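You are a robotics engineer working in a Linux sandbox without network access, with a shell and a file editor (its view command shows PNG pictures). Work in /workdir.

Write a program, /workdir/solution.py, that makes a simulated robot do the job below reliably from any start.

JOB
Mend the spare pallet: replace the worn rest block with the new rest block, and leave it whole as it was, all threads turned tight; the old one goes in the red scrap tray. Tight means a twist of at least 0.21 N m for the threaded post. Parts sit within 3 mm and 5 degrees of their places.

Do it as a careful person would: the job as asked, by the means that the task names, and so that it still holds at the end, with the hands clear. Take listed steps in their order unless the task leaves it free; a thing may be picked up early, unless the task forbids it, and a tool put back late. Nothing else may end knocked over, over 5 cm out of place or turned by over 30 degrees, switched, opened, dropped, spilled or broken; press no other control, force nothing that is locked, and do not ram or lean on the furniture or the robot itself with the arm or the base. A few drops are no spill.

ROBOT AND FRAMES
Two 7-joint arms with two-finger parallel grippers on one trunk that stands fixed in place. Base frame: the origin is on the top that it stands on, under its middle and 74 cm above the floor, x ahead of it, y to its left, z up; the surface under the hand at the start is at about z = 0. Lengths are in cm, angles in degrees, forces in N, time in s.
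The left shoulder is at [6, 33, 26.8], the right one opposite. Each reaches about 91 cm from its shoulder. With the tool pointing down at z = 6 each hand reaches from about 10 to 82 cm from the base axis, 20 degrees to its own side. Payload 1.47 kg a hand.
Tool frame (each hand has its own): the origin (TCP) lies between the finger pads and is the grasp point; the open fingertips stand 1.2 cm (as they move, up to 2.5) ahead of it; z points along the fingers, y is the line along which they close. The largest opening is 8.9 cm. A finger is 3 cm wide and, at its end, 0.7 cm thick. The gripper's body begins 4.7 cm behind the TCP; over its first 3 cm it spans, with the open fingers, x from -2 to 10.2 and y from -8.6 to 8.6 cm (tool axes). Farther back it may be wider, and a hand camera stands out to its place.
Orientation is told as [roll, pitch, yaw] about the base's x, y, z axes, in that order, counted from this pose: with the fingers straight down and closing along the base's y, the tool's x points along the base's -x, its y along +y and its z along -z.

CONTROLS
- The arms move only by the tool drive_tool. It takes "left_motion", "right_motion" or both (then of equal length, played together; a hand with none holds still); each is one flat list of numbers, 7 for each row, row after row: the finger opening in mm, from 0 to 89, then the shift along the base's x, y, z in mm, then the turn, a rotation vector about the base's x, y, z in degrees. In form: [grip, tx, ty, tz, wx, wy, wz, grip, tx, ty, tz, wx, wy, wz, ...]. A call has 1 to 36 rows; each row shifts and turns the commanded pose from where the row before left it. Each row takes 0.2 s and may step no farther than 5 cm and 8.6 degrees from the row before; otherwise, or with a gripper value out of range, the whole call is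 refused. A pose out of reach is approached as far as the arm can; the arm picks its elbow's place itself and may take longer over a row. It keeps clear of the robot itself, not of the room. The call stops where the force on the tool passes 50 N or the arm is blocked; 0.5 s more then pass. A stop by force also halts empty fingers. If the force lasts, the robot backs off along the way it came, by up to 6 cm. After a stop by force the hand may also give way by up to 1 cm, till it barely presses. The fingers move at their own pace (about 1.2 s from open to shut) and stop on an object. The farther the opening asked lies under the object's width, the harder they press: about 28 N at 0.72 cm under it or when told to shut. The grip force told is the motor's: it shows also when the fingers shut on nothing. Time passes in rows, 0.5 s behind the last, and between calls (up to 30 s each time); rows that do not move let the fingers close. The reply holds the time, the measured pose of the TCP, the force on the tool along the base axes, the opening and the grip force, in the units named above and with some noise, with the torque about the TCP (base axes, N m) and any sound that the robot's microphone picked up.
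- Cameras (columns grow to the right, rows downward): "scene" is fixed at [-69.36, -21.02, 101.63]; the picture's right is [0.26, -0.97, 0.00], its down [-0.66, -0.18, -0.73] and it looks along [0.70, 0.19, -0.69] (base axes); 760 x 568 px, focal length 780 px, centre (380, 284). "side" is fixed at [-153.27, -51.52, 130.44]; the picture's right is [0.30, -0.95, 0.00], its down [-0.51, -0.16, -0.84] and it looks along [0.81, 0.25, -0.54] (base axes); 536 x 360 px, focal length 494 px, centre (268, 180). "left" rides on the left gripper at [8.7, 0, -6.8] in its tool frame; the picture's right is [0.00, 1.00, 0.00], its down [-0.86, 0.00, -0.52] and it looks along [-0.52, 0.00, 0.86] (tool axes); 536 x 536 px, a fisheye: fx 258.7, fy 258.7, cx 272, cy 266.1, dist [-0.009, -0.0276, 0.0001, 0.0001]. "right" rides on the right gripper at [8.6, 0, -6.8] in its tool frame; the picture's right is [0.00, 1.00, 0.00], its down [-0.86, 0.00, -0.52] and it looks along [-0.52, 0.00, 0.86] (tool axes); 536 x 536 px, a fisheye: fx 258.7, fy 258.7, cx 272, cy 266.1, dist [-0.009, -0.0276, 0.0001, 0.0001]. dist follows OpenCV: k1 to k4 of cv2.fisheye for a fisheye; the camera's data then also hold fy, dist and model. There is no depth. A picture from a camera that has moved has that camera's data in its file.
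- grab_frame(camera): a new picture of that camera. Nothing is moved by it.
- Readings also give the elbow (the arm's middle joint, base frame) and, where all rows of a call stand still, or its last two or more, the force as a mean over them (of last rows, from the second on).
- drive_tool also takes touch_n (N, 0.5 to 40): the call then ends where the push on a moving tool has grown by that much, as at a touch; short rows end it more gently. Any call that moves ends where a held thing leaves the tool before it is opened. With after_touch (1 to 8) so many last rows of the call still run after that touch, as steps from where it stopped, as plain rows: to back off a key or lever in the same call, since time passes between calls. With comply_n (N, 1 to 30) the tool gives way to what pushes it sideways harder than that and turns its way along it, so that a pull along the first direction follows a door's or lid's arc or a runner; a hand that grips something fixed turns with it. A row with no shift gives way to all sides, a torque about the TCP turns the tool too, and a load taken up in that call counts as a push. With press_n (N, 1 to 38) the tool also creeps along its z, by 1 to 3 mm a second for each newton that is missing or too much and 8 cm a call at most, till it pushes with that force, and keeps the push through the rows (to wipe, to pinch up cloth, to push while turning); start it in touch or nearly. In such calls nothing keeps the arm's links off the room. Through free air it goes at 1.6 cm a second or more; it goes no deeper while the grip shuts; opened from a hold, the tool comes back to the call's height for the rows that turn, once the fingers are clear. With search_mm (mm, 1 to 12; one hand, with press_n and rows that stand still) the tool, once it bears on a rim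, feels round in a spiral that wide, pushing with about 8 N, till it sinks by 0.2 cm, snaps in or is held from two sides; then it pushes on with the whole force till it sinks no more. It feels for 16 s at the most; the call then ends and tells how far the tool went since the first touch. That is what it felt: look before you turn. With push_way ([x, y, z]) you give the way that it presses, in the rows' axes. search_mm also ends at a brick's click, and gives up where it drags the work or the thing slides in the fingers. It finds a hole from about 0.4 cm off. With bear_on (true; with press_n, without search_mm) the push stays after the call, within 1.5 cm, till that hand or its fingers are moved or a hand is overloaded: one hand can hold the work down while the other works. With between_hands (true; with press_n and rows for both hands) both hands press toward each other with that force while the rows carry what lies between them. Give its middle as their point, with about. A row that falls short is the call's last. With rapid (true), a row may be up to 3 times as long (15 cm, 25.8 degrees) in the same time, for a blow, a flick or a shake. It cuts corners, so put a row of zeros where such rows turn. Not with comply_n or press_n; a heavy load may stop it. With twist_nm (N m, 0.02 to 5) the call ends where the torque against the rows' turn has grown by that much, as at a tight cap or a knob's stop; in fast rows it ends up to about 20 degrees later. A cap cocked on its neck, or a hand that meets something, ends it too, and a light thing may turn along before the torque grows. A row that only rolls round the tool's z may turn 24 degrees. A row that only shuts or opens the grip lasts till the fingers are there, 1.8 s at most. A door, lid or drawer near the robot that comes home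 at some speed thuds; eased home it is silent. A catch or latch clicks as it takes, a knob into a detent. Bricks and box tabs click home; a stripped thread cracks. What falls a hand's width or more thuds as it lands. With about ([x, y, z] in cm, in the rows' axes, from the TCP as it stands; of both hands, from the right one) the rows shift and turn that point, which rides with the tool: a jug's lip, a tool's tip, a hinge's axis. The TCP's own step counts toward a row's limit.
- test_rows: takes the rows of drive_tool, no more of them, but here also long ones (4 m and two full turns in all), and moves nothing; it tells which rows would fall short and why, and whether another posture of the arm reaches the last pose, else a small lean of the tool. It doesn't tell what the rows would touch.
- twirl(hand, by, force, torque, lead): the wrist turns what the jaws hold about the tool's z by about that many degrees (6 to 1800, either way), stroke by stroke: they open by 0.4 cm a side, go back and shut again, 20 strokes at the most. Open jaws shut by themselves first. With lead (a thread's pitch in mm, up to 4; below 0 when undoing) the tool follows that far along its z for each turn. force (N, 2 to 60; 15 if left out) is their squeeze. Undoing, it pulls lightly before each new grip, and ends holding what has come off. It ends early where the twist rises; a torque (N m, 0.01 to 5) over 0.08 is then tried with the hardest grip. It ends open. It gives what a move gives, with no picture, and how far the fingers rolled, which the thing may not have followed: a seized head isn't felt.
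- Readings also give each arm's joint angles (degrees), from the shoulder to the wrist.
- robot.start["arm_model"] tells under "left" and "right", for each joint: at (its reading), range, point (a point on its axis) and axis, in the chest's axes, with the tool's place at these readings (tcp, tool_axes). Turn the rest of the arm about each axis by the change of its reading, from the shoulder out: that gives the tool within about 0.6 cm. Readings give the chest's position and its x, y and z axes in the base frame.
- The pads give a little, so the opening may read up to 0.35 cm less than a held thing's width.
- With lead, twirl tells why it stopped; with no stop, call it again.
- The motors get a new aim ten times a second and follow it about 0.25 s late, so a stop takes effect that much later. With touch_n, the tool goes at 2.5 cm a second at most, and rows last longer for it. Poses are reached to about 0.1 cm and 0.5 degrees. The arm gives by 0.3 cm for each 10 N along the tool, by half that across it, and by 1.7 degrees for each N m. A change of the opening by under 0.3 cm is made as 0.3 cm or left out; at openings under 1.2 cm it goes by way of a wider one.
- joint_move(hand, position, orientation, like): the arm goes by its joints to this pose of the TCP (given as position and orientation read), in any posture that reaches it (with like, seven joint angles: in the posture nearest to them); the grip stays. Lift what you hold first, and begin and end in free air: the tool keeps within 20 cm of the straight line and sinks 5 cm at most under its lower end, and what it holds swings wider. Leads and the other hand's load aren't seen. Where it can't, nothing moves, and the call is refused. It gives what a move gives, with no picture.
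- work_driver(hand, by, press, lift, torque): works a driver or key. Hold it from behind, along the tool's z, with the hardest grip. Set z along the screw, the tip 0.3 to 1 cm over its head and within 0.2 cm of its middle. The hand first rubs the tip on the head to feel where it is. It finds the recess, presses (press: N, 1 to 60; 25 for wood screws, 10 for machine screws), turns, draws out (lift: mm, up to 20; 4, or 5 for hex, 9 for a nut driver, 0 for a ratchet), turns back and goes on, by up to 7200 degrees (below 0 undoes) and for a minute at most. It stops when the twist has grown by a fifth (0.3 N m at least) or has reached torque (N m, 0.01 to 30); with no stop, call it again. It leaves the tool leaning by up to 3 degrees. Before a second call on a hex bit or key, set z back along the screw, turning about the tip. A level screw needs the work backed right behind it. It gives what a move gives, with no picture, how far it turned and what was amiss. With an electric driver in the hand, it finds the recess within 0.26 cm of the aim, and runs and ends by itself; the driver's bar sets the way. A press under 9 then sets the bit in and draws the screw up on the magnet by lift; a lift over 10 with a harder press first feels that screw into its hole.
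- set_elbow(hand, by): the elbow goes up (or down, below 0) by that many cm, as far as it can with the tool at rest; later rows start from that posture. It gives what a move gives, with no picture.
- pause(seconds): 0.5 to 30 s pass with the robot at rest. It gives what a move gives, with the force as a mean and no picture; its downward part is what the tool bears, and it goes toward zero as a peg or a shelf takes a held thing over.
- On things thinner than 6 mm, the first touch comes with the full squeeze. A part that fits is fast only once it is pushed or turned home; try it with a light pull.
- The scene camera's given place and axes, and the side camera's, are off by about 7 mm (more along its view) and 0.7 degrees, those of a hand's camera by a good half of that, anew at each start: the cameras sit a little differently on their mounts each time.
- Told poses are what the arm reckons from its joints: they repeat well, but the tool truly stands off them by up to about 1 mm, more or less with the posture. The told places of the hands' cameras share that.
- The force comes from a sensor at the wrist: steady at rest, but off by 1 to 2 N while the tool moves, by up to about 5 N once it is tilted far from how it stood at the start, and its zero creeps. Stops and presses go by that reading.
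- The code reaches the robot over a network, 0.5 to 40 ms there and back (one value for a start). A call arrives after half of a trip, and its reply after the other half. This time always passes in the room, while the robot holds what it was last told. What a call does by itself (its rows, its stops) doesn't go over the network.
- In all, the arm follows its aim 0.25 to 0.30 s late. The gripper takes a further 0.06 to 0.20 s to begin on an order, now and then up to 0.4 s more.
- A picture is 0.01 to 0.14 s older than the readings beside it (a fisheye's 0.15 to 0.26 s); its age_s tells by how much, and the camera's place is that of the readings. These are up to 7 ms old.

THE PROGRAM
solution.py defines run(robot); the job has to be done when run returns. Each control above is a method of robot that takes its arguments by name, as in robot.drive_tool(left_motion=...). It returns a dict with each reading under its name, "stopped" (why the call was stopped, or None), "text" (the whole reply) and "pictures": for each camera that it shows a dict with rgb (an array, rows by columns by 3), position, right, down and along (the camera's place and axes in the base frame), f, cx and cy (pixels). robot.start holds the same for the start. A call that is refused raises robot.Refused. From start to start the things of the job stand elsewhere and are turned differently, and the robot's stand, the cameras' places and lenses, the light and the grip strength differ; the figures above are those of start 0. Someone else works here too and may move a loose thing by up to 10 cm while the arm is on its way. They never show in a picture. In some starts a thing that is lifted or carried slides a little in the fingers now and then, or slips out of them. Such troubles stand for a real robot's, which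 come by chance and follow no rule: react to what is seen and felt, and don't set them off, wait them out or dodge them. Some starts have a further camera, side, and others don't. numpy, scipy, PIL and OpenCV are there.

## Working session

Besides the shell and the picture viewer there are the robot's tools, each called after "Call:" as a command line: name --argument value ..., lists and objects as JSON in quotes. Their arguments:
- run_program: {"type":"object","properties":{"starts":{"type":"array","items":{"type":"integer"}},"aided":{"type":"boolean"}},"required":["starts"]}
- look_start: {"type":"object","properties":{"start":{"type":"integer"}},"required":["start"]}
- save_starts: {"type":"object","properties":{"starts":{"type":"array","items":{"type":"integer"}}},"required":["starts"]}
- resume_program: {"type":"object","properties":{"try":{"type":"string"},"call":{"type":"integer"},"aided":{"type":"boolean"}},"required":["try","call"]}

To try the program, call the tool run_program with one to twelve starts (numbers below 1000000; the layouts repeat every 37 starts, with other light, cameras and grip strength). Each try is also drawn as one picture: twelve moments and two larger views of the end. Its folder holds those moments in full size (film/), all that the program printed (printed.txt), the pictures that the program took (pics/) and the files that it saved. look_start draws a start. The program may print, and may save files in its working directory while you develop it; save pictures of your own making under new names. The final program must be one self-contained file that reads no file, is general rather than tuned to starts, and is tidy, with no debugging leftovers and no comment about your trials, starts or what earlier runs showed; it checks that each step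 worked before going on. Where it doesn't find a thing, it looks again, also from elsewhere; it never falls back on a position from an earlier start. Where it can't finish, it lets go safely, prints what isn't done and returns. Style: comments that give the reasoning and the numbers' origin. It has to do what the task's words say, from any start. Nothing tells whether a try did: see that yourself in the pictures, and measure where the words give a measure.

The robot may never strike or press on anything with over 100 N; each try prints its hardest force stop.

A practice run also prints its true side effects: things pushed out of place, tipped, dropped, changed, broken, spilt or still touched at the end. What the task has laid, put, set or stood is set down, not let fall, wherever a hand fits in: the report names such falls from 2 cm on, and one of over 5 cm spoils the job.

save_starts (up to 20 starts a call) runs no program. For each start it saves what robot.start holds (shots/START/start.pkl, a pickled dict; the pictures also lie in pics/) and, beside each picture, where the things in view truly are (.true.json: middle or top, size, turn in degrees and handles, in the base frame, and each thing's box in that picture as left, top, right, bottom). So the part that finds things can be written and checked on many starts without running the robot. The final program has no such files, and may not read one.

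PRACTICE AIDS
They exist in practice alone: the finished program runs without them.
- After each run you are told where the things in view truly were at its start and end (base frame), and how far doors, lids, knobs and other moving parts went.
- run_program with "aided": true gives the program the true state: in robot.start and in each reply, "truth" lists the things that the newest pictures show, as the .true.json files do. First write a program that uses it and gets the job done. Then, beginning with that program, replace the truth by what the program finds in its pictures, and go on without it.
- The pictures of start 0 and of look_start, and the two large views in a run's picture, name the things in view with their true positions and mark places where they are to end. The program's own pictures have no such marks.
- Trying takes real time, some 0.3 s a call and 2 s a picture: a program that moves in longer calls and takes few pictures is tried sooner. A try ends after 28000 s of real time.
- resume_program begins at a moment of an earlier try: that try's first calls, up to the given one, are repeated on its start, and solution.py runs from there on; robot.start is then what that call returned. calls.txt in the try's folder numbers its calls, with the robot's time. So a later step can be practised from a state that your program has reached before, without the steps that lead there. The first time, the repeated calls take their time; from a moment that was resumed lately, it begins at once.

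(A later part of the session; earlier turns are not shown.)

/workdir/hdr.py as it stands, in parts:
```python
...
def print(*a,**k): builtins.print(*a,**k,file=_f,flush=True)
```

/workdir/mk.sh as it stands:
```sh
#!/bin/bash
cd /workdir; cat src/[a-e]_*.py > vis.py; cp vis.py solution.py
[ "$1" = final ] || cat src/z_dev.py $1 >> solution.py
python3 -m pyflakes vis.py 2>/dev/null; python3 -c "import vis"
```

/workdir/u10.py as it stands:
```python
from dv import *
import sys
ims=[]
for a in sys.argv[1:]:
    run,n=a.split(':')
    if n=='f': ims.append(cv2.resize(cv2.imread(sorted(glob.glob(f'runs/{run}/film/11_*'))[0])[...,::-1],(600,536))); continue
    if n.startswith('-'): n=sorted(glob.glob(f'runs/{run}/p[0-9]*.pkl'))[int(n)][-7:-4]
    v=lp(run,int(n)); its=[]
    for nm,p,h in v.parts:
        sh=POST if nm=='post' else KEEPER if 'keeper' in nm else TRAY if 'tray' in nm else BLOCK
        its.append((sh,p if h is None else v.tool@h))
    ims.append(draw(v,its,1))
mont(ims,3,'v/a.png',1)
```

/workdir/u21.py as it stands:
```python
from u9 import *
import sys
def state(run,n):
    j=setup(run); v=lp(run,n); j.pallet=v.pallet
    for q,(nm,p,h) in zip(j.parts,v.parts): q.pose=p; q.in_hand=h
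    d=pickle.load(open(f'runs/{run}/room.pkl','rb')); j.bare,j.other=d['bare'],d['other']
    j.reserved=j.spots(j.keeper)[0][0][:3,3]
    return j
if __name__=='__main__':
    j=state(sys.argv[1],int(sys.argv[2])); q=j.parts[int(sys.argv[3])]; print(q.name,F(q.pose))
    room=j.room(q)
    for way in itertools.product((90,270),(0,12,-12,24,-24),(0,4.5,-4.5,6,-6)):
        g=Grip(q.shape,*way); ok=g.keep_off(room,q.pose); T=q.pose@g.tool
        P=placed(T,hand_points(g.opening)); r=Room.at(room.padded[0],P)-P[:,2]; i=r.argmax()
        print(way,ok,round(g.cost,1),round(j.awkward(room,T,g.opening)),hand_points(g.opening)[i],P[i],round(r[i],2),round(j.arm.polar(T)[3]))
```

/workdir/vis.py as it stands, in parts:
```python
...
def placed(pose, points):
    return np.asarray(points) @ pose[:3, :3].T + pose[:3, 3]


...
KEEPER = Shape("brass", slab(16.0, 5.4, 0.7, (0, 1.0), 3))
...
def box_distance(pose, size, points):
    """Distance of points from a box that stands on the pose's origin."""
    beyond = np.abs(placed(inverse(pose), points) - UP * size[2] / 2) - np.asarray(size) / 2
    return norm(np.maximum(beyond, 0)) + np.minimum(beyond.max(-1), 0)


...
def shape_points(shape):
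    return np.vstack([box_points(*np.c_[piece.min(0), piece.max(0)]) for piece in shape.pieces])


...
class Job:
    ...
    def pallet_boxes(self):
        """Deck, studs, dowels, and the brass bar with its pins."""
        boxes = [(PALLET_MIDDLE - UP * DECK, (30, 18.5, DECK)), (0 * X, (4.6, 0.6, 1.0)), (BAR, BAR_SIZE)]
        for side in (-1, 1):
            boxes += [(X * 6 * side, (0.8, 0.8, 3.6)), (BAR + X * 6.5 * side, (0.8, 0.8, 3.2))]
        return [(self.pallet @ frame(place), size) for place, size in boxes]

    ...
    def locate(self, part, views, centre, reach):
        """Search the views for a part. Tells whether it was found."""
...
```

Call:
run_program --starts '[164,165,166,167,168,169,170,171,172,173,174,175]' --aided true

```text
start 164: the program ran to its end; ended at 731 s after 468 calls; force stops 0; side effects: none; picture: runs/053_start164/film.png
truly, at the start (base frame, cm): new rest block middle [25.2, -41.3, 3.3], turned 127.0 degrees; keeper plate middle [27.0, -29.6, 4.1], turned -45.0 degrees; threaded post middle [22.8, -25.3, 11.5], turned -45.0 degrees; threaded post middle [31.3, -33.8, 11.5], turned -45.0 degrees; worn rest block middle [27.0, -29.6, 5.7], turned -45.0 degrees; red scrap tray top [53.3, -52.1, 0.4], turned -56.0 degrees; leaflet middle [45.1, -7.0, 13.3], turned -47.0 degrees; scrap tray middle [53.3, -52.1, 2.5], turned -56.0 degrees; spare pallet middle [30.7, -25.8, 3.0], turned -45.0 degrees; post stand middle [12.4, -5.5, 1.5], turned -65.0 degrees
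truly, at the end (base frame, cm): new rest block middle [30.0, -53.4, 3.3], turned -179.0 degrees; keeper plate middle [32.4, -30.7, 5.0], turned -65.0 degrees; threaded post middle [-7.3, -12.7, 6.9], turned 104.0 degrees; threaded post middle [48.7, -37.6, 6.9], turned -59.0 degrees; worn rest block middle [27.0, -29.5, 5.7], turned -46.0 degrees; red scrap tray top [53.3, -52.1, 0.4], turned -56.0 degrees; spare pallet middle [30.7, -25.8, 3.0], turned -45.0 degrees; leaflet middle [45.1, -7.0, 13.3], turned -48.0 degrees; scrap tray middle [53.3, -52.1, 2.5], turned -56.0 degrees
Trouble to take post 1 off: the arm fell short.
Trouble to take post 1 off: the hand could not get round it.
Trouble to take post 1 off: the hand could not get round it.
Trouble to take post 1 off: the hand could not get round it.
Trouble to take post 1 off: the hand could not get round it.
Trouble to take the keeper plate off: it slipped out of the fingers.
Trouble to take the keeper plate off: the hand could not get round it.
Trouble to take the keeper plate off: the hand could not get round it.
Trouble to take the keeper plate off: the hand could not get round it.
Trouble to take the keeper plate off: the hand could not get round it.
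Trouble to take the keeper plate off: the hand could not get round it.
Trouble to take the keeper plate off: the hand could not get round it.
Trouble to take the keeper plate off: the hand could not get round it.
Trouble to take the keeper plate off: the hand could not get round it.
Not done: take the keeper plate off, and all after it (the hand could not get round it).

start 165: the program ran to its end; ended at 839 s after 558 calls; force stops 0; side effects: none; picture: runs/053_start165/film.png
truly, at the start (base frame, cm): new rest block middle [7.9, 12.4, 3.3], turned 85.0 degrees; keeper plate middle [27.0, 29.6, 4.1], turned -135.0 degrees; threaded post middle [31.3, 33.8, 11.5], turned -135.0 degrees; threaded post middle [22.8, 25.3, 11.5], turned -135.0 degrees; worn rest block middle [27.0, 29.6, 5.7], turned -135.0 degrees; red scrap tray top [19.5, -5.5, 0.4], turned -156.0 degrees; spare pallet middle [30.7, 25.8, 3.0], turned -135.0 degrees; post stand middle [50.6, 42.3, 1.5], turned -118.0 degrees; leaflet middle [53.7, 10.0, 13.3], turned -126.0 degrees
truly, at the end (base frame, cm): new rest block middle [27.0, 29.5, 5.7], turned -135.0 degrees; keeper plate middle [27.0, 29.4, 4.1], turned -135.0 degrees; threaded post middle [31.2, 33.8, 11.4], turned -97.0 degrees; threaded post middle [22.8, 25.2, 11.4], turned -5.0 degrees; worn rest block middle [19.3, -6.1, 3.7], turned 115.0 degrees; red scrap tray top [19.3, -5.8, 0.4], turned -155.0 degrees; spare pallet middle [30.7, 25.8, 3.0], turned -135.0 degrees; leaflet middle [53.7, 10.0, 13.3], turned -126.0 degrees; post stand middle [50.6, 42.3, 1.5], turned -118.0 degrees; scrap tray middle [19.3, -5.8, 2.5], turned -155.0 degrees
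Trouble to take post 1 off: it slipped out of the fingers.
Trouble to take post 2 off: it slipped out of the fingers.
Trouble to screw post 1 on: it slipped out of the fingers.
The pallet is mended.

start 166: the program ran to its end; ended at 939 s after 638 calls; force stops 0; side effects: none; picture: runs/053_start166/film.png
truly, at the start (base frame, cm): new rest block middle [3.9, 10.9, 3.3], turned -8.0 degrees; keeper plate middle [27.0, 22.5, 4.1], turned -135.0 degrees; threaded post middle [31.3, 26.7, 11.5], turned -135.0 degrees; threaded post middle [22.8, 18.2, 11.5], turned -135.0 degrees; worn rest block middle [27.0, 22.5, 5.7], turned -135.0 degrees; red scrap tray top [13.4, -8.9, 0.4], turned -158.0 degrees; post stand middle [42.9, 39.3, 1.5], turned -120.0 degrees
truly, at the end (base frame, cm): new rest block middle [26.9, 22.5, 5.7], turned 45.0 degrees; keeper plate middle [26.9, 22.5, 4.1], turned -135.0 degrees; threaded post middle [31.2, 26.8, 11.4], turned -124.0 degrees; threaded post middle [22.7, 18.3, 11.4], turned -98.0 degrees; worn rest block middle [13.4, -8.8, 3.7], turned 82.0 degrees; red scrap tray top [13.4, -8.9, 0.4], turned -158.0 degrees; spare pallet middle [30.7, 18.8, 3.0], turned -135.0 degrees; post stand middle [42.9, 39.3, 1.5], turned -119.0 degrees; leaflet middle [59.8, 1.1, 13.3], turned -136.0 degrees; scrap tray middle [13.4, -8.9, 2.5], turned -158.0 degrees
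Trouble to take post 1 off: the arm fell short.
Trouble to take post 2 off: it slipped out of the fingers.
Trouble to take the keeper plate off: it slipped out of the fingers.
Trouble to put the worn block in the tray: it slipped out of the fingers.
Trouble to put the keeper plate back: the hand could not get round it.
Trouble to screw post 1 on: it slipped out of the fingers.
Trouble to screw post 2 on: it slipped out of the fingers.
The pallet is mended.

start 167: the program ran to its end; ended at 1253 s after 777 calls; force stops 0; side effects: none; picture: runs/053_start167/film.png
truly, at the start (base frame, cm): new rest block middle [37.7, -52.2, 3.3], turned -25.0 degrees; keeper plate middle [27.0, -29.6, 4.1], turned -45.0 degrees; threaded post middle [22.8, -25.3, 11.5], turned -45.0 degrees; threaded post middle [31.3, -33.8, 11.5], turned -45.0 degrees; worn rest block middle [27.0, -29.6, 5.7], turned -45.0 degrees; red scrap tray top [54.4, -48.3, 0.4], turned -45.0 degrees; scrap tray middle [54.4, -48.3, 2.5], turned -45.0 degrees; leaflet middle [54.4, 1.7, 13.3], turned -45.0 degrees; post stand middle [20.6, -5.2, 1.5], turned -52.0 degrees; spare pallet middle [30.7, -25.8, 3.0], turned -45.0 degrees
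truly, at the end (base frame, cm): new rest block middle [27.0, -29.6, 5.7], turned -45.0 degrees; keeper plate middle [27.0, -29.5, 4.1], turned -45.0 degrees; threaded post middle [22.7, -25.3, 11.4], turned -75.0 degrees; threaded post middle [31.2, -33.8, 11.4], turned 130.0 degrees; worn rest block middle [54.4, -48.2, 3.7], turned -104.0 degrees; red scrap tray top [54.4, -48.3, 0.4], turned -45.0 degrees; spare pallet middle [30.7, -25.9, 3.0], turned -45.0 degrees; post stand middle [20.6, -5.2, 1.5], turned -52.0 degrees; scrap tray middle [54.4, -48.3, 2.5], turned -45.0 degrees; leaflet middle [54.4, 1.7, 13.3], turned -45.0 degrees
Trouble to take post 1 off: the arm fell short.
Trouble to take the keeper plate off: it slipped out of the fingers.
Trouble to put the worn block in the tray: it slipped out of the fingers.
Trouble to put the keeper plate back: it slipped out of the fingers.
Trouble to put the keeper plate back: the hand could not get round it.
Trouble to screw post 2 on: it slipped out of the fingers.
Trouble to screw post 2 on: it does not go home.
Trouble to screw post 2 on: the arm fell short.
The pallet is mended.

start 168: the program ran to its end; ended at 903 s after 596 calls; force stops 0; side effects: none; picture: runs/053_start168/film.png
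truly, at the start (base frame, cm): new rest block middle [21.9, -47.7, 3.3], turned -143.0 degrees; keeper plate middle [27.0, -29.6, 4.1], turned -45.0 degrees; threaded post middle [22.8, -25.3, 11.5], turned -45.0 degrees; threaded post middle [31.3, -33.8, 11.5], turned -45.0 degrees; worn rest block middle [27.0, -29.6, 5.7], turned -45.0 degrees; red scrap tray top [60.4, -40.9, 0.4], turned -82.0 degrees; leaflet middle [45.4, -1.3, 13.3], turned -28.0 degrees; spare pallet middle [30.7, -25.8, 3.0], turned -45.0 degrees; scrap tray middle [60.4, -40.9, 2.5], turned -82.0 degrees
truly, at the end (base frame, cm): new rest block middle [27.0, -29.5, 5.7], turned -45.0 degrees; keeper plate middle [27.1, -29.5, 4.1], turned -45.0 degrees; threaded post middle [22.8, -25.3, 11.4], turned -29.0 degrees; threaded post middle [31.3, -33.8, 11.4], turned -137.0 degrees; worn rest block middle [60.3, -41.0, 3.7], turned 8.0 degrees; red scrap tray top [60.4, -40.9, 0.4], turned -82.0 degrees; spare pallet middle [30.7, -25.8, 3.0], turned -45.0 degrees; post stand middle [8.4, -13.7, 1.5], turned -63.0 degrees; leaflet middle [45.4, -1.3, 13.3], turned -28.0 degrees; scrap tray middle [60.4, -40.9, 2.5], turned -82.0 degrees
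Trouble to put the worn block in the tray: it slipped out of the fingers.
Trouble to put the keeper plate back: it slipped out of the fingers.
Trouble to screw post 1 on: it is not where it was.
Trouble to screw post 1 on: the hand could not get round it.
The pallet is mended.

start 169: the program ran to its end; ended at 947 s after 663 calls; force stops 0; side effects: none; picture: runs/053_start169/film.png
truly, at the start (base frame, cm): new rest block middle [1.6, 11.4, 3.3], turned -48.0 degrees; keeper plate middle [27.0, 29.6, 4.1], turned -135.0 degrees; threaded post middle [31.3, 33.8, 11.5], turned -135.0 degrees; threaded post middle [22.8, 25.3, 11.5], turned -135.0 degrees; worn rest block middle [27.0, 29.6, 5.7], turned -135.0 degrees; red scrap tray top [13.8, 6.0, 0.4], turned -137.0 degrees; post stand middle [52.0, 37.3, 1.5], turned -109.0 degrees; spare pallet middle [30.7, 25.8, 3.0], turned -135.0 degrees
truly, at the end (base frame, cm): new rest block middle [27.0, 29.5, 5.7], turned 45.0 degrees; keeper plate middle [27.0, 29.5, 4.1], turned -135.0 degrees; threaded post middle [31.3, 33.8, 11.4], turned -95.0 degrees; threaded post middle [22.8, 25.3, 11.4], turned -165.0 degrees; worn rest block middle [13.7, 6.2, 3.7], turned 163.0 degrees; red scrap tray top [13.8, 6.0, 0.4], turned -137.0 degrees; spare pallet middle [30.7, 25.8, 3.0], turned -135.0 degrees; post stand middle [52.0, 37.3, 1.5], turned -109.0 degrees; scrap tray middle [13.8, 6.0, 2.5], turned -137.0 degrees; leaflet middle [51.8, 1.6, 13.3], turned -147.0 degrees
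Trouble to take post 1 off: the arm fell short.
Trouble to take the keeper plate off: it slipped out of the fingers.
Trouble to put the new block on: it is not where it was.
Trouble to put the keeper plate back: it slipped out of the fingers.
Trouble to put the keeper plate back: the hand could not get round it.
Trouble to screw post 1 on: it slipped out of the fingers.
Trouble to screw post 2 on: the arm fell short.
The pallet is mended.

start 170: the program ran to its end; ended at 946 s after 678 calls; force stops 0; side effects: none; picture: runs/053_start170/film.png
truly, at the start (base frame, cm): new rest block middle [9.0, 14.6, 3.3], turned -37.0 degrees; keeper plate middle [27.0, 29.6, 4.1], turned -135.0 degrees; threaded post middle [31.3, 33.8, 11.5], turned -135.0 degrees; threaded post middle [22.8, 25.3, 11.5], turned -135.0 degrees; worn rest block middle [27.0, 29.6, 5.7], turned -135.0 degrees; red scrap tray top [22.1, -2.2, 0.4], turned -153.0 degrees; post stand middle [42.6, 49.3, 1.5], turned -150.0 degrees; spare pallet middle [30.7, 25.8, 3.0], turned -135.0 degrees
truly, at the end (base frame, cm): new rest block middle [27.0, 29.6, 5.7], turned 45.0 degrees; keeper plate middle [27.0, 29.6, 4.1], turned -135.0 degrees; threaded post middle [31.2, 33.8, 11.4], turned -69.0 degrees; threaded post middle [22.8, 25.3, 11.4], turned -163.0 degrees; worn rest block middle [21.8, -2.8, 3.7], turned -92.0 degrees; red scrap tray top [21.8, -2.5, 0.4], turned -152.0 degrees; spare pallet middle [30.7, 25.8, 3.0], turned -135.0 degrees; post stand middle [42.6, 49.3, 1.5], turned -150.0 degrees; leaflet middle [60.1, 11.8, 13.3], turned -119.0 degrees; scrap tray middle [21.8, -2.5, 2.5], turned -152.0 degrees
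Trouble to take the keeper plate off: it slipped out of the fingers.
Trouble to put the worn block in the tray: it slipped out of the fingers.
Trouble to put the worn block in the tray: the hand could not get round it.
Trouble to put the keeper plate back: the hand could not get round it.
Trouble to put the keeper plate back: it slipped out of the fingers.
Trouble to screw post 1 on: the arm fell short.
The pallet is mended.

start 171: the program ran to its end; ended at 439 s after 1267 calls; force stops 0; side effects: none; picture: runs/053_start171/film.png
truly, at the start (base frame, cm): new rest block middle [3.9, 17.4, 3.3], turned 94.0 degrees; keeper plate middle [19.9, 15.4, 4.1], turned -135.0 degrees; threaded post middle [24.2, 19.7, 11.5], turned -135.0 degrees; threaded post middle [15.7, 11.2, 11.5], turned -135.0 degrees; worn rest block middle [19.9, 15.4, 5.7], turned -135.0 degrees; red scrap tray top [7.4, -14.5, 0.4], turned -138.0 degrees; leaflet middle [48.8, -13.0, 13.3], turned -128.0 degrees; post stand middle [38.0, 32.7, 1.5], turned -119.0 degrees; spare pallet middle [23.7, 11.7, 3.0], turned -135.0 degrees
truly, at the end (base frame, cm): new rest block middle [9.7, 24.5, 2.2], turned 11.0 degrees; keeper plate middle [27.0, 45.6, 0.5], turned 15.0 degrees; threaded post middle [51.9, 24.5, 6.9], turned -106.0 degrees; threaded post middle [25.1, -13.5, 6.9], turned -20.0 degrees; worn rest block middle [7.1, -14.5, 3.7], turned 132.0 degrees; red scrap tray top [7.4, -14.6, 0.4], turned -138.0 degrees; spare pallet middle [23.6, 11.7, 3.0], turned -135.0 degrees; leaflet middle [48.8, -13.0, 13.3], turned -128.0 degrees; scrap tray middle [7.4, -14.6, 2.5], turned -138.0 degrees
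Trouble to take post 1 off: it slipped out of the fingers.
Trouble to take post 2 off: the arm was stopped: stopped in row 2 (left hand): the held thing left the tool; the commanded pose is now the measured one.
Trouble to put the new block on: it slipped out of the fingers.
Trouble to put the new block on: the arm finds no way there.
Trouble to put the new block on: the arm finds no way there.
Trouble to put the new block on: the arm finds no way there.
Trouble to put the new block on: the arm finds no way there.
Trouble to put the new block on: the arm finds no way there.
Trouble to put the new block on: the arm finds no way there.
Trouble to put the new block on: the arm finds no way there.
Trouble to put the new block on: the arm finds no way there.
Not done: put the new block on, and all after it (the arm finds no way there).

start 172: the program ran to its end; ended at 520 s after 324 calls; force stops 0; side effects: none; picture: runs/053_start172/film.png
truly, at the start (base frame, cm): new rest block middle [27.2, -51.3, 3.3], turned 23.0 degrees; keeper plate middle [27.0, -29.6, 4.1], turned -45.0 degrees; threaded post middle [22.8, -25.3, 11.5], turned -45.0 degrees; threaded post middle [31.3, -33.8, 11.5], turned -45.0 degrees; worn rest block middle [27.0, -29.6, 5.7], turned -45.0 degrees; red scrap tray top [59.4, -42.8, 0.4], turned -37.0 degrees; leaflet middle [55.0, -0.3, 13.3], turned -51.0 degrees; spare pallet middle [30.7, -25.8, 3.0], turned -45.0 degrees; post stand middle [12.8, -10.4, 1.5], turned -28.0 degrees; scrap tray middle [59.4, -42.8, 2.5], turned -37.0 degrees
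truly, at the end (base frame, cm): new rest block middle [27.2, -51.3, 3.3], turned 23.0 degrees; keeper plate middle [27.1, -21.5, 3.6], turned -45.0 degrees; threaded post middle [24.0, -1.6, 6.9], turned 1.0 degrees; threaded post middle [42.1, -46.6, 6.9], turned -89.0 degrees; worn rest block middle [27.0, -29.5, 5.7], turned -45.0 degrees; red scrap tray top [59.4, -42.8, 0.4], turned -37.0 degrees; spare pallet middle [30.7, -25.8, 3.0], turned -45.0 degrees; post stand middle [12.8, -10.4, 1.5], turned -28.0 degrees; leaflet middle [55.0, -0.3, 13.3], turned -51.0 degrees
Trouble to take the keeper plate off: it slipped out of the fingers.
Trouble to take the keeper plate off: the hand could not get round it.
Trouble to take the keeper plate off: the hand could not get round it.
Trouble to take the keeper plate off: the hand could not get round it.
Trouble to take the keeper plate off: the hand could not get round it.
Trouble to take the keeper plate off: the hand could not get round it.
Trouble to take the keeper plate off: the hand could not get round it.
Trouble to take the keeper plate off: it is not where it was.
Trouble to take the keeper plate off: it is not where it was.
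Not done: take the keeper plate off, and all after it (it is not where it was).

start 173: the program ran to its end; ended at 762 s after 518 calls; force stops 0; side effects: none; picture: runs/053_start173/film.png
truly, at the start (base frame, cm): new rest block middle [3.7, 14.0, 3.3], turned 16.0 degrees; keeper plate middle [27.0, 29.6, 4.1], turned -135.0 degrees; threaded post middle [31.3, 33.8, 11.5], turned -135.0 degrees; threaded post middle [22.8, 25.3, 11.5], turned -135.0 degrees; worn rest block middle [27.0, 29.6, 5.7], turned -135.0 degrees; red scrap tray top [18.2, 0.6, 0.4], turned -131.0 degrees; post stand middle [42.4, 48.8, 1.5], turned -101.0 degrees; spare pallet middle [30.7, 25.8, 3.0], turned -135.0 degrees
truly, at the end (base frame, cm): new rest block middle [27.0, 29.6, 5.7], turned -135.0 degrees; keeper plate middle [23.6, 35.5, 1.2], turned -136.0 degrees; threaded post middle [53.8, 40.4, 6.9], turned 6.0 degrees; threaded post middle [36.7, 16.6, 6.9], turned -12.0 degrees; worn rest block middle [18.2, 0.3, 3.7], turned 139.0 degrees; red scrap tray top [18.2, 0.6, 0.4], turned -131.0 degrees; spare pallet middle [30.7, 25.8, 3.0], turned -135.0 degrees; post stand middle [42.4, 48.8, 1.5], turned -101.0 degrees
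Trouble to take post 1 off: the arm was stopped: stopped in row 2 (left hand): the held thing left the tool; the commanded pose is now the measured one.
Trouble to take post 2 off: it slipped out of the fingers.
Trouble to take the keeper plate off: it slipped out of the fingers.
Trouble to put the worn block in the tray: it slipped out of the fingers.
Trouble to put the new block on: it slipped out of the fingers.
Trouble to put the keeper plate back: it slipped out of the fingers.
Trouble to put the keeper plate back: the hand could not get round it.
Trouble to put the keeper plate back: the hand could not get round it.
Trouble to put the keeper plate back: the hand could not get round it.
Trouble to put the keeper plate back: the hand could not get round it.
Trouble to put the keeper plate back: the hand could not get round it.
Trouble to put the keeper plate back: the hand could not get round it.
Trouble to put the keeper plate back: the hand could not get round it.
Trouble to put the keeper plate back: the arm was stopped: stopped in row 1 (left hand): the arm was blocked (hand on something outside); the commanded pose is now the measured one.
Not done: put the keeper plate back, and all after it (the arm was stopped: stopped in row 1 (left hand): the arm was blocked (hand on something outside); the commanded pose is now the measured one).

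start 174: the program ran to its end; ended at 847 s after 583 calls; force stops 0; side effects: none; picture: runs/053_start174/film.png
truly, at the start (base frame, cm): new rest block middle [9.3, 9.4, 3.3], turned 1.0 degrees; keeper plate middle [27.0, 29.6, 4.1], turned -135.0 degrees; threaded post middle [31.3, 33.8, 11.5], turned -135.0 degrees; threaded post middle [22.8, 25.3, 11.5], turned -135.0 degrees; worn rest block middle [27.0, 29.6, 5.7], turned -135.0 degrees; red scrap tray top [15.8, -5.8, 0.4], turned -160.0 degrees; post stand middle [49.3, 46.7, 1.5], turned -105.0 degrees; spare pallet middle [30.7, 25.8, 3.0], turned -135.0 degrees; leaflet middle [51.6, 9.0, 13.3], turned -142.0 degrees; scrap tray middle [15.8, -5.8, 2.5], turned -160.0 degrees
truly, at the end (base frame, cm): new rest block middle [27.0, 29.6, 5.7], turned 45.0 degrees; keeper plate middle [26.9, 29.6, 4.1], turned -135.0 degrees; threaded post middle [31.2, 33.8, 11.4], turned -125.0 degrees; threaded post middle [22.8, 25.3, 11.4], turned -163.0 degrees; worn rest block middle [15.8, -5.6, 3.7], turned -71.0 degrees; red scrap tray top [15.8, -5.8, 0.4], turned -160.0 degrees; spare pallet middle [30.7, 25.8, 3.0], turned -135.0 degrees; leaflet middle [51.6, 8.9, 13.3], turned -142.0 degrees; post stand middle [49.3, 46.7, 1.5], turned -105.0 degrees
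Trouble to take the keeper plate off: it slipped out of the fingers.
Trouble to put the worn block in the tray: it slipped out of the fingers.
Trouble to put the worn block in the tray: it is not where it was.
Trouble to put the worn block in the tray: it is not where it was.
The pallet is mended.

start 175: the program ran to its end; ended at 898 s after 602 calls; force stops 0; side effects: none; picture: runs/053_start175/film.png
truly, at the start (base frame, cm): new rest block middle [37.7, -54.5, 3.3], turned -160.0 degrees; keeper plate middle [27.0, -29.6, 4.1], turned -45.0 degrees; threaded post middle [22.8, -25.3, 11.5], turned -45.0 degrees; threaded post middle [31.3, -33.8, 11.5], turned -45.0 degrees; worn rest block middle [27.0, -29.6, 5.7], turned -45.0 degrees; red scrap tray top [54.6, -49.9, 0.4], turned -39.0 degrees; leaflet middle [43.9, -5.0, 13.3], turned -44.0 degrees; scrap tray middle [54.6, -49.9, 2.5], turned -39.0 degrees; spare pallet middle [30.7, -25.8, 3.0], turned -45.0 degrees
truly, at the end (base frame, cm): new rest block middle [27.0, -29.6, 5.7], turned 135.0 degrees; keeper plate middle [27.0, -29.6, 4.1], turned -45.0 degrees; threaded post middle [22.8, -25.3, 11.4], turned -118.0 degrees; threaded post middle [31.2, -33.8, 11.4], turned -118.0 degrees; worn rest block middle [54.7, -50.1, 3.7], turned 51.0 degrees; red scrap tray top [54.6, -49.9, 0.4], turned -39.0 degrees; spare pallet middle [30.7, -25.9, 3.0], turned -45.0 degrees; leaflet middle [43.9, -5.0, 13.3], turned -44.0 degrees; post stand middle [7.3, -12.5, 1.5], turned -55.0 degrees; scrap tray middle [54.6, -49.9, 2.5], turned -39.0 degrees
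Trouble to take post 2 off: the arm fell short.
Trouble to take the keeper plate off: it slipped out of the fingers.
Trouble to put the worn block in the tray: it slipped out of the fingers.
Trouble to put the worn block in the tray: it slipped out of the fingers.
Trouble to put the new block on: it slipped out of the fingers.
Trouble to put the keeper plate back: the hand could not get round it.
The pallet is mended.
```

```bash
cd /workdir && ./mk.sh final
```

```text
(no output)
```

```bash
cd /workdir && python3 u10.py 053_start164:-1 053_start172:-1 053_start173:-2 053_start164:f 053_start172:f 053_start173:f; for r in 164 172 173; do echo == $r; grep -E "DROP|TRUTH|< recover|touch_n=4|press_n=4|< choose" runs/053_start$r/log.txt | tac | sed '/DROP/q' | tac | sed -E 's/new \[[^k]*(keep[^ ]* [^ ]* [^ ]*).*/\1/; s/ T .*STOP/ STOP/; s/ T .*//' | cut -c1-130 | head -18; done
```

```text
== 164
DROP take the keeper 0.3 [ 33.73 -33.84  10.38]y-56.4t0.2
TRUTH [ 32.44 -30.67   4.96] keep[32.4, -30.7, 5.0]y-65.0t58
< recover <keeper plate [ 32.06 -30.84   4.69]y-65.1t57.6> = None  cpu1.3
< choose <keeper plate [ 32.06 -30.84   4.69]y-65.1t57.6> = None  
< choose <new block [ 25.12 -41.23   0.  ]y126.5t0.0> = (<grip w3.4 [0.  0.  5.1] lean0 c0.0> [ 30.11 -53.46   0.  ]y180.0t0.0)  
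< choose <keeper plate [ 32.06 -30.84   4.69]y-65.1t57.6> = None  
  #337 t512.7 n31 touch_n=4 [37.34, -28.25, 6.65] [-0.1, -0.3, -155.0] F [-0.4, -0.7, -0.2]
  #338 t516.0 n14 press_n=4 push_way=[0, 0, -1] [39.91, -30.83, 5.95] [-0.1, -0.2, -155.0] F [-0.24, -0.19, -0.02]
TRUTH [ 32.43 -30.71   4.94] keep[32.4, -30.7, 5.0]y-65.0t58
< recover <keeper plate [ 32.04 -30.88   4.67]y-65.2t57.6> = None  cpu1.2
< choose <keeper plate [ 32.04 -30.88   4.67]y-65.2t57.6> = None  
  #358 t547.6 n31 touch_n=4 [37.41, -28.45, 6.58] [-0.2, 0.1, -155.3] F [-0.6, -0.2, 0.1]
  #359 t550.9 n14 press_n=4 push_way=[0, 0, -1] [39.94, -31.02, 5.88] [-0.2, 0.1, -155.4] F [-0.1, 0.0, 0.27]
TRUTH [ 32.42 -30.7    4.94] keep[32.4, -30.7, 5.0]y-65.0t58
< recover <keeper plate [ 32.04 -30.87   4.67]y-65.2t57.6> = None  cpu1.1
< choose <keeper plate [ 32.04 -30.87   4.67]y-65.2t57.6> = None  
  #379 t582.3 n31 touch_n=4 [37.48, -28.35, 6.65] [0.0, 0.0, -155.3] F [-0.5, -0.3, -0.4]
  #380 t585.6 n14 press_n=4 push_way=[0, 0, -1] [39.97, -30.9, 5.91] [0.1, 0.0, -155.3] F [-0.2, 0.02, 0.04]
== 172
DROP take the keeper 0.3 [ 31.96 -25.18  10.18]y-38.0t0.2
TRUTH [ 31.73 -24.91   2.9 ] keep[31.6, -24.9, 3.7]y-45.0t162
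< recover <keeper plate [ 31.73 -24.91   2.4 ]y-44.9t0.0> = None  cpu1.9
< choose <keeper plate [ 31.73 -24.91   2.4 ]y-44.9t0.0> = None  
  #172 t291.4 n31 touch_n=4 [31.71, -24.93, 7.42] [-0.3, -20.1, 135.2] F [-0.2, -0.4, -0.4] STOP row 13 (right hand): the force on
TRUTH [ 31.74 -24.89   2.9 ] keep[31.7, -24.9, 3.7]y-45.0t162
< recover <keeper plate [ 31.74 -24.89   2.4 ]y-44.8t0.0> = None  cpu1.9
< choose <keeper plate [ 31.74 -24.89   2.4 ]y-44.8t0.0> = None  
  #192 t320.8 n31 touch_n=4 [31.69, -24.8, 7.49] [0.2, -20.0, 135.2] F [-0.3, -0.4, -0.4] STOP row 12 (right hand): the force on t
TRUTH [ 31.8  -24.88   2.9 ] keep[31.7, -24.9, 3.7]y-45.0t162
< recover <keeper plate [ 31.8  -24.88   2.4 ]y-44.9t0.0> = None  cpu2.1
< choose <keeper plate [ 31.8  -24.88   2.4 ]y-44.9t0.0> = None  
  #211 t349.9 n31 touch_n=4 [31.85, -24.92, 7.51] [0.0, 35.1, 135.3] F [-1.0, -0.4, -0.2] STOP row 12 (right hand): the force on t
TRUTH [ 31.84 -24.81   2.9 ] keep[31.8, -24.8, 3.7]y-45.0t162
< recover <keeper plate [ 31.84 -24.81   2.4 ]y-44.8t0.0> = None  cpu2.5
< choose <keeper plate [ 31.84 -24.81   2.4 ]y-44.8t0.0> = None  
  #232 t382.6 n31 touch_n=4 [31.79, -24.71, 7.61] [0.5, 35.0, 135.3] F [-1.3, -0.9, 1.2] STOP row 12 (right hand): the force on th
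TRUTH [ 31.84 -24.84   2.9 ] keep[31.8, -24.8, 3.7]y-45.0t162
== 173
DROP put the keeper 0.66 [25.63 33.43 10.4 ]y-133.8t1.0
TRUTH [23.47 35.14  1.14] keep[23.6, 35.4, 1.2]y-136.0t165
< recover <keeper plate [23.56 35.05  0.66]y-135.9t14.7> = None  cpu1.7
< choose <keeper plate [23.56 35.05  0.66]y-135.9t14.7> = None  
  #343 t498.2 n31 touch_n=4 [27.26, 39.02, 4.61] [-0.2, 0.0, -135.9] F [-0.1, 0.4, 0.6] STOP row 20 (left hand): the force on the 
  #344 t501.6 n14 press_n=4 push_way=[0, 0, -1] [25.44, 42.02, 3.61] [-0.1, 0.0, -136.0] F [-0.95, -0.84, 3.8]
TRUTH [23.49 35.21  1.14] keep[23.6, 35.4, 1.2]y-136.0t165
< recover <keeper plate [23.58 35.12  0.66]y-135.8t14.7> = None  cpu1.7
< choose <keeper plate [23.58 35.12  0.66]y-135.8t14.7> = None  
  #367 t533.6 n31 touch_n=4 [27.41, 39.06, 4.64] [-0.2, 0.1, -136.0] F [-0.1, 0.4, 0.4] STOP row 19 (left hand): the force on the 
  #368 t536.9 n14 press_n=4 push_way=[0, 0, -1] [25.59, 41.98, 3.66] [-0.1, 0.0, -136.0] F [-1.51, -0.78, 4.84]
TRUTH [23.51 35.22  1.14] keep[23.6, 35.4, 1.2]y-136.0t165
< recover <keeper plate [23.6  35.13  0.66]y-135.9t14.7> = None  cpu1.6
< choose <keeper plate [23.6  35.13  0.66]y-135.9t14.7> = None  
  #392 t569.7 n31 touch_n=4 [27.42, 39.11, 4.63] [-0.1, 0.0, -135.9] F [-0.2, 0.4, 1.0] STOP row 19 (left hand): the force on the 
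  #393 t573.0 n14 press_n=4 push_way=[0, 0, -1] [25.61, 42.05, 3.66] [-0.1, 0.0, -135.9] F [-1.07, -0.76, 3.0]
TRUTH [23.49 35.24  1.14] keep[23.6, 35.4, 1.2]y-136.0t165
< recover <keeper plate [23.58 35.14  0.66]y-136.0t14.7> = None  cpu1.6
```

View /workdir/v/a.png

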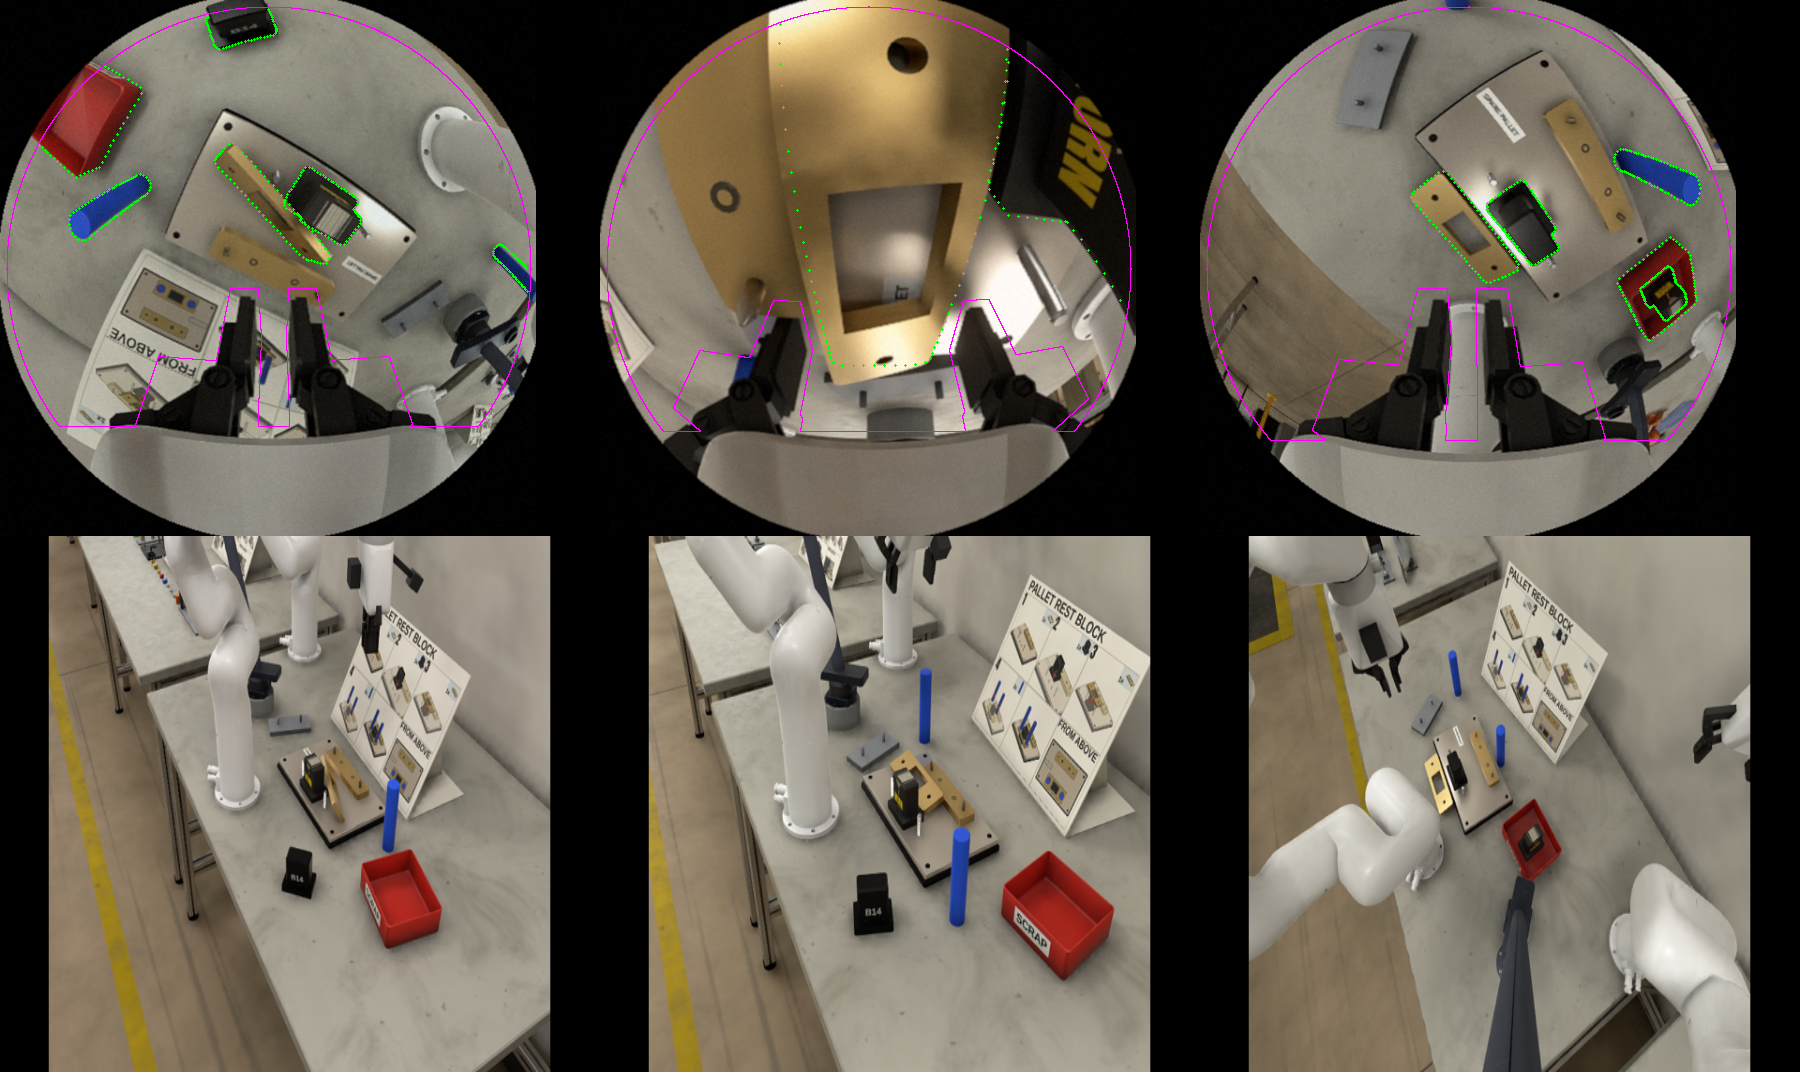

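```bash
cd /workdir && for r in 164 172 173; do grep -E "DROP|picture|< recover|< let_go|test_rows" runs/053_start$r/log.txt | tac | sed '/DROP/q' | tac | sed '/< recover/q' | cut -c1-22 | tr '\n' ' '; echo; done; cat > u30.py <<'EOF'
from u21 import *
import vis,sys
run=sys.argv[1]; ns=list(map(int,sys.argv[2:]))
j=state(run,ns[0]); views=[lp(run,n) for n in ns]; q=j.keeper; q.lost=True; q.in_hand=None
m0=vis.match; seen=[]
def m(shape,pose,views,*a):
    r=m0(shape,pose,views,*a)
    if not a: seen.append((r,pose))
    return r
vis.match=m
j.locate(q,views,q.middle,20); print('->',F(q.pose), q.middle)
P=shape_points(KEEPER)
for r,p in sorted(seen,key=lambda t:-t[0])[:10]:
    print(round(r,2),F(p),placed(p,KEEPER.middle),'cut',round(-min(box_distance(*b,placed(p,P)).min() for b in j.pallet_boxes()),2))
EOF
```

```text
DROP take the keeper 0   #300 test_rows every < let_go = None     #301 test_rows every   #303 picture   #304 test_rows every   #306 picture   #307 test_rows every   #309 picture < recover <keeper plat 
DROP take the keeper 0   #155 test_rows every < let_go = None     #156 test_rows every   #159 picture   #160 test_rows every   #162 picture   #163 test_rows every   #166 picture < recover <keeper plat 
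DROP put the keeper 0.   #324 test_rows every < let_go = None     #325 test_rows every   #327 picture   #328 test_rows every   #331 picture   #332 test_rows every   #335 picture < recover <keeper plat 
```

```bash
cd /workdir && ls && wc -l src/*.py solution.py && cat mk.sh
```

```text
M.pkl
cam.py
corr2.npy
crop.py
dv.py
e1.py
e2.py
e3.py
e4.py
e5.py
e6.py
ed.py
final.py
hdr.py
lay.txt
layouts.py
lg.sh
lib0.py
lib1.py
mast.npy
mk.sh
mkd.sh
mkdrop.py
mkres.py
mont.py
pA.py
pal2.npy
pics
pl.sh
probe.py
probe_dis.py
runs
shots
showp.py
sm.sh
solution.py
src
src_021
start0
t1.py
t10.py
t11.py
t2.py
t3.py
t4.py
t5.py
t6.py
t7.py
t8.py
t9.py
tab.py
tq.py
u1.py
u10.py
u11.py
u12.py
u13.py
u14.py
u15.py
u16.py
u17.py
u18.py
u19.py
u2.py
u20.py
u21.py
u22.py
u23.py
u24.py
u25.py
u26.py
u27.py
u28.py
u29.py
u3.py
u30.py
u4.py
u5.py
u6.py
u7.py
u8.py
u9.py
v
vis.py
x_drop.py
x_head.py
x_probe.py
x_tight.py
x_tmp.py
   157 src/a_head.py
   386 src/b_vis.py
   117 src/c_room.py
   230 src/d_arm.py
   919 src/e_job.py
    70 src/z_dev.py
  1809 solution.py
  3688 total
#!/bin/bash
cd /workdir; cat src/[a-e]_*.py > vis.py; cp vis.py solution.py
[ "$1" = final ] || cat src/z_dev.py $1 >> solution.py
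python3 -m pyflakes vis.py 2>/dev/null; python3 -c "import vis"
```

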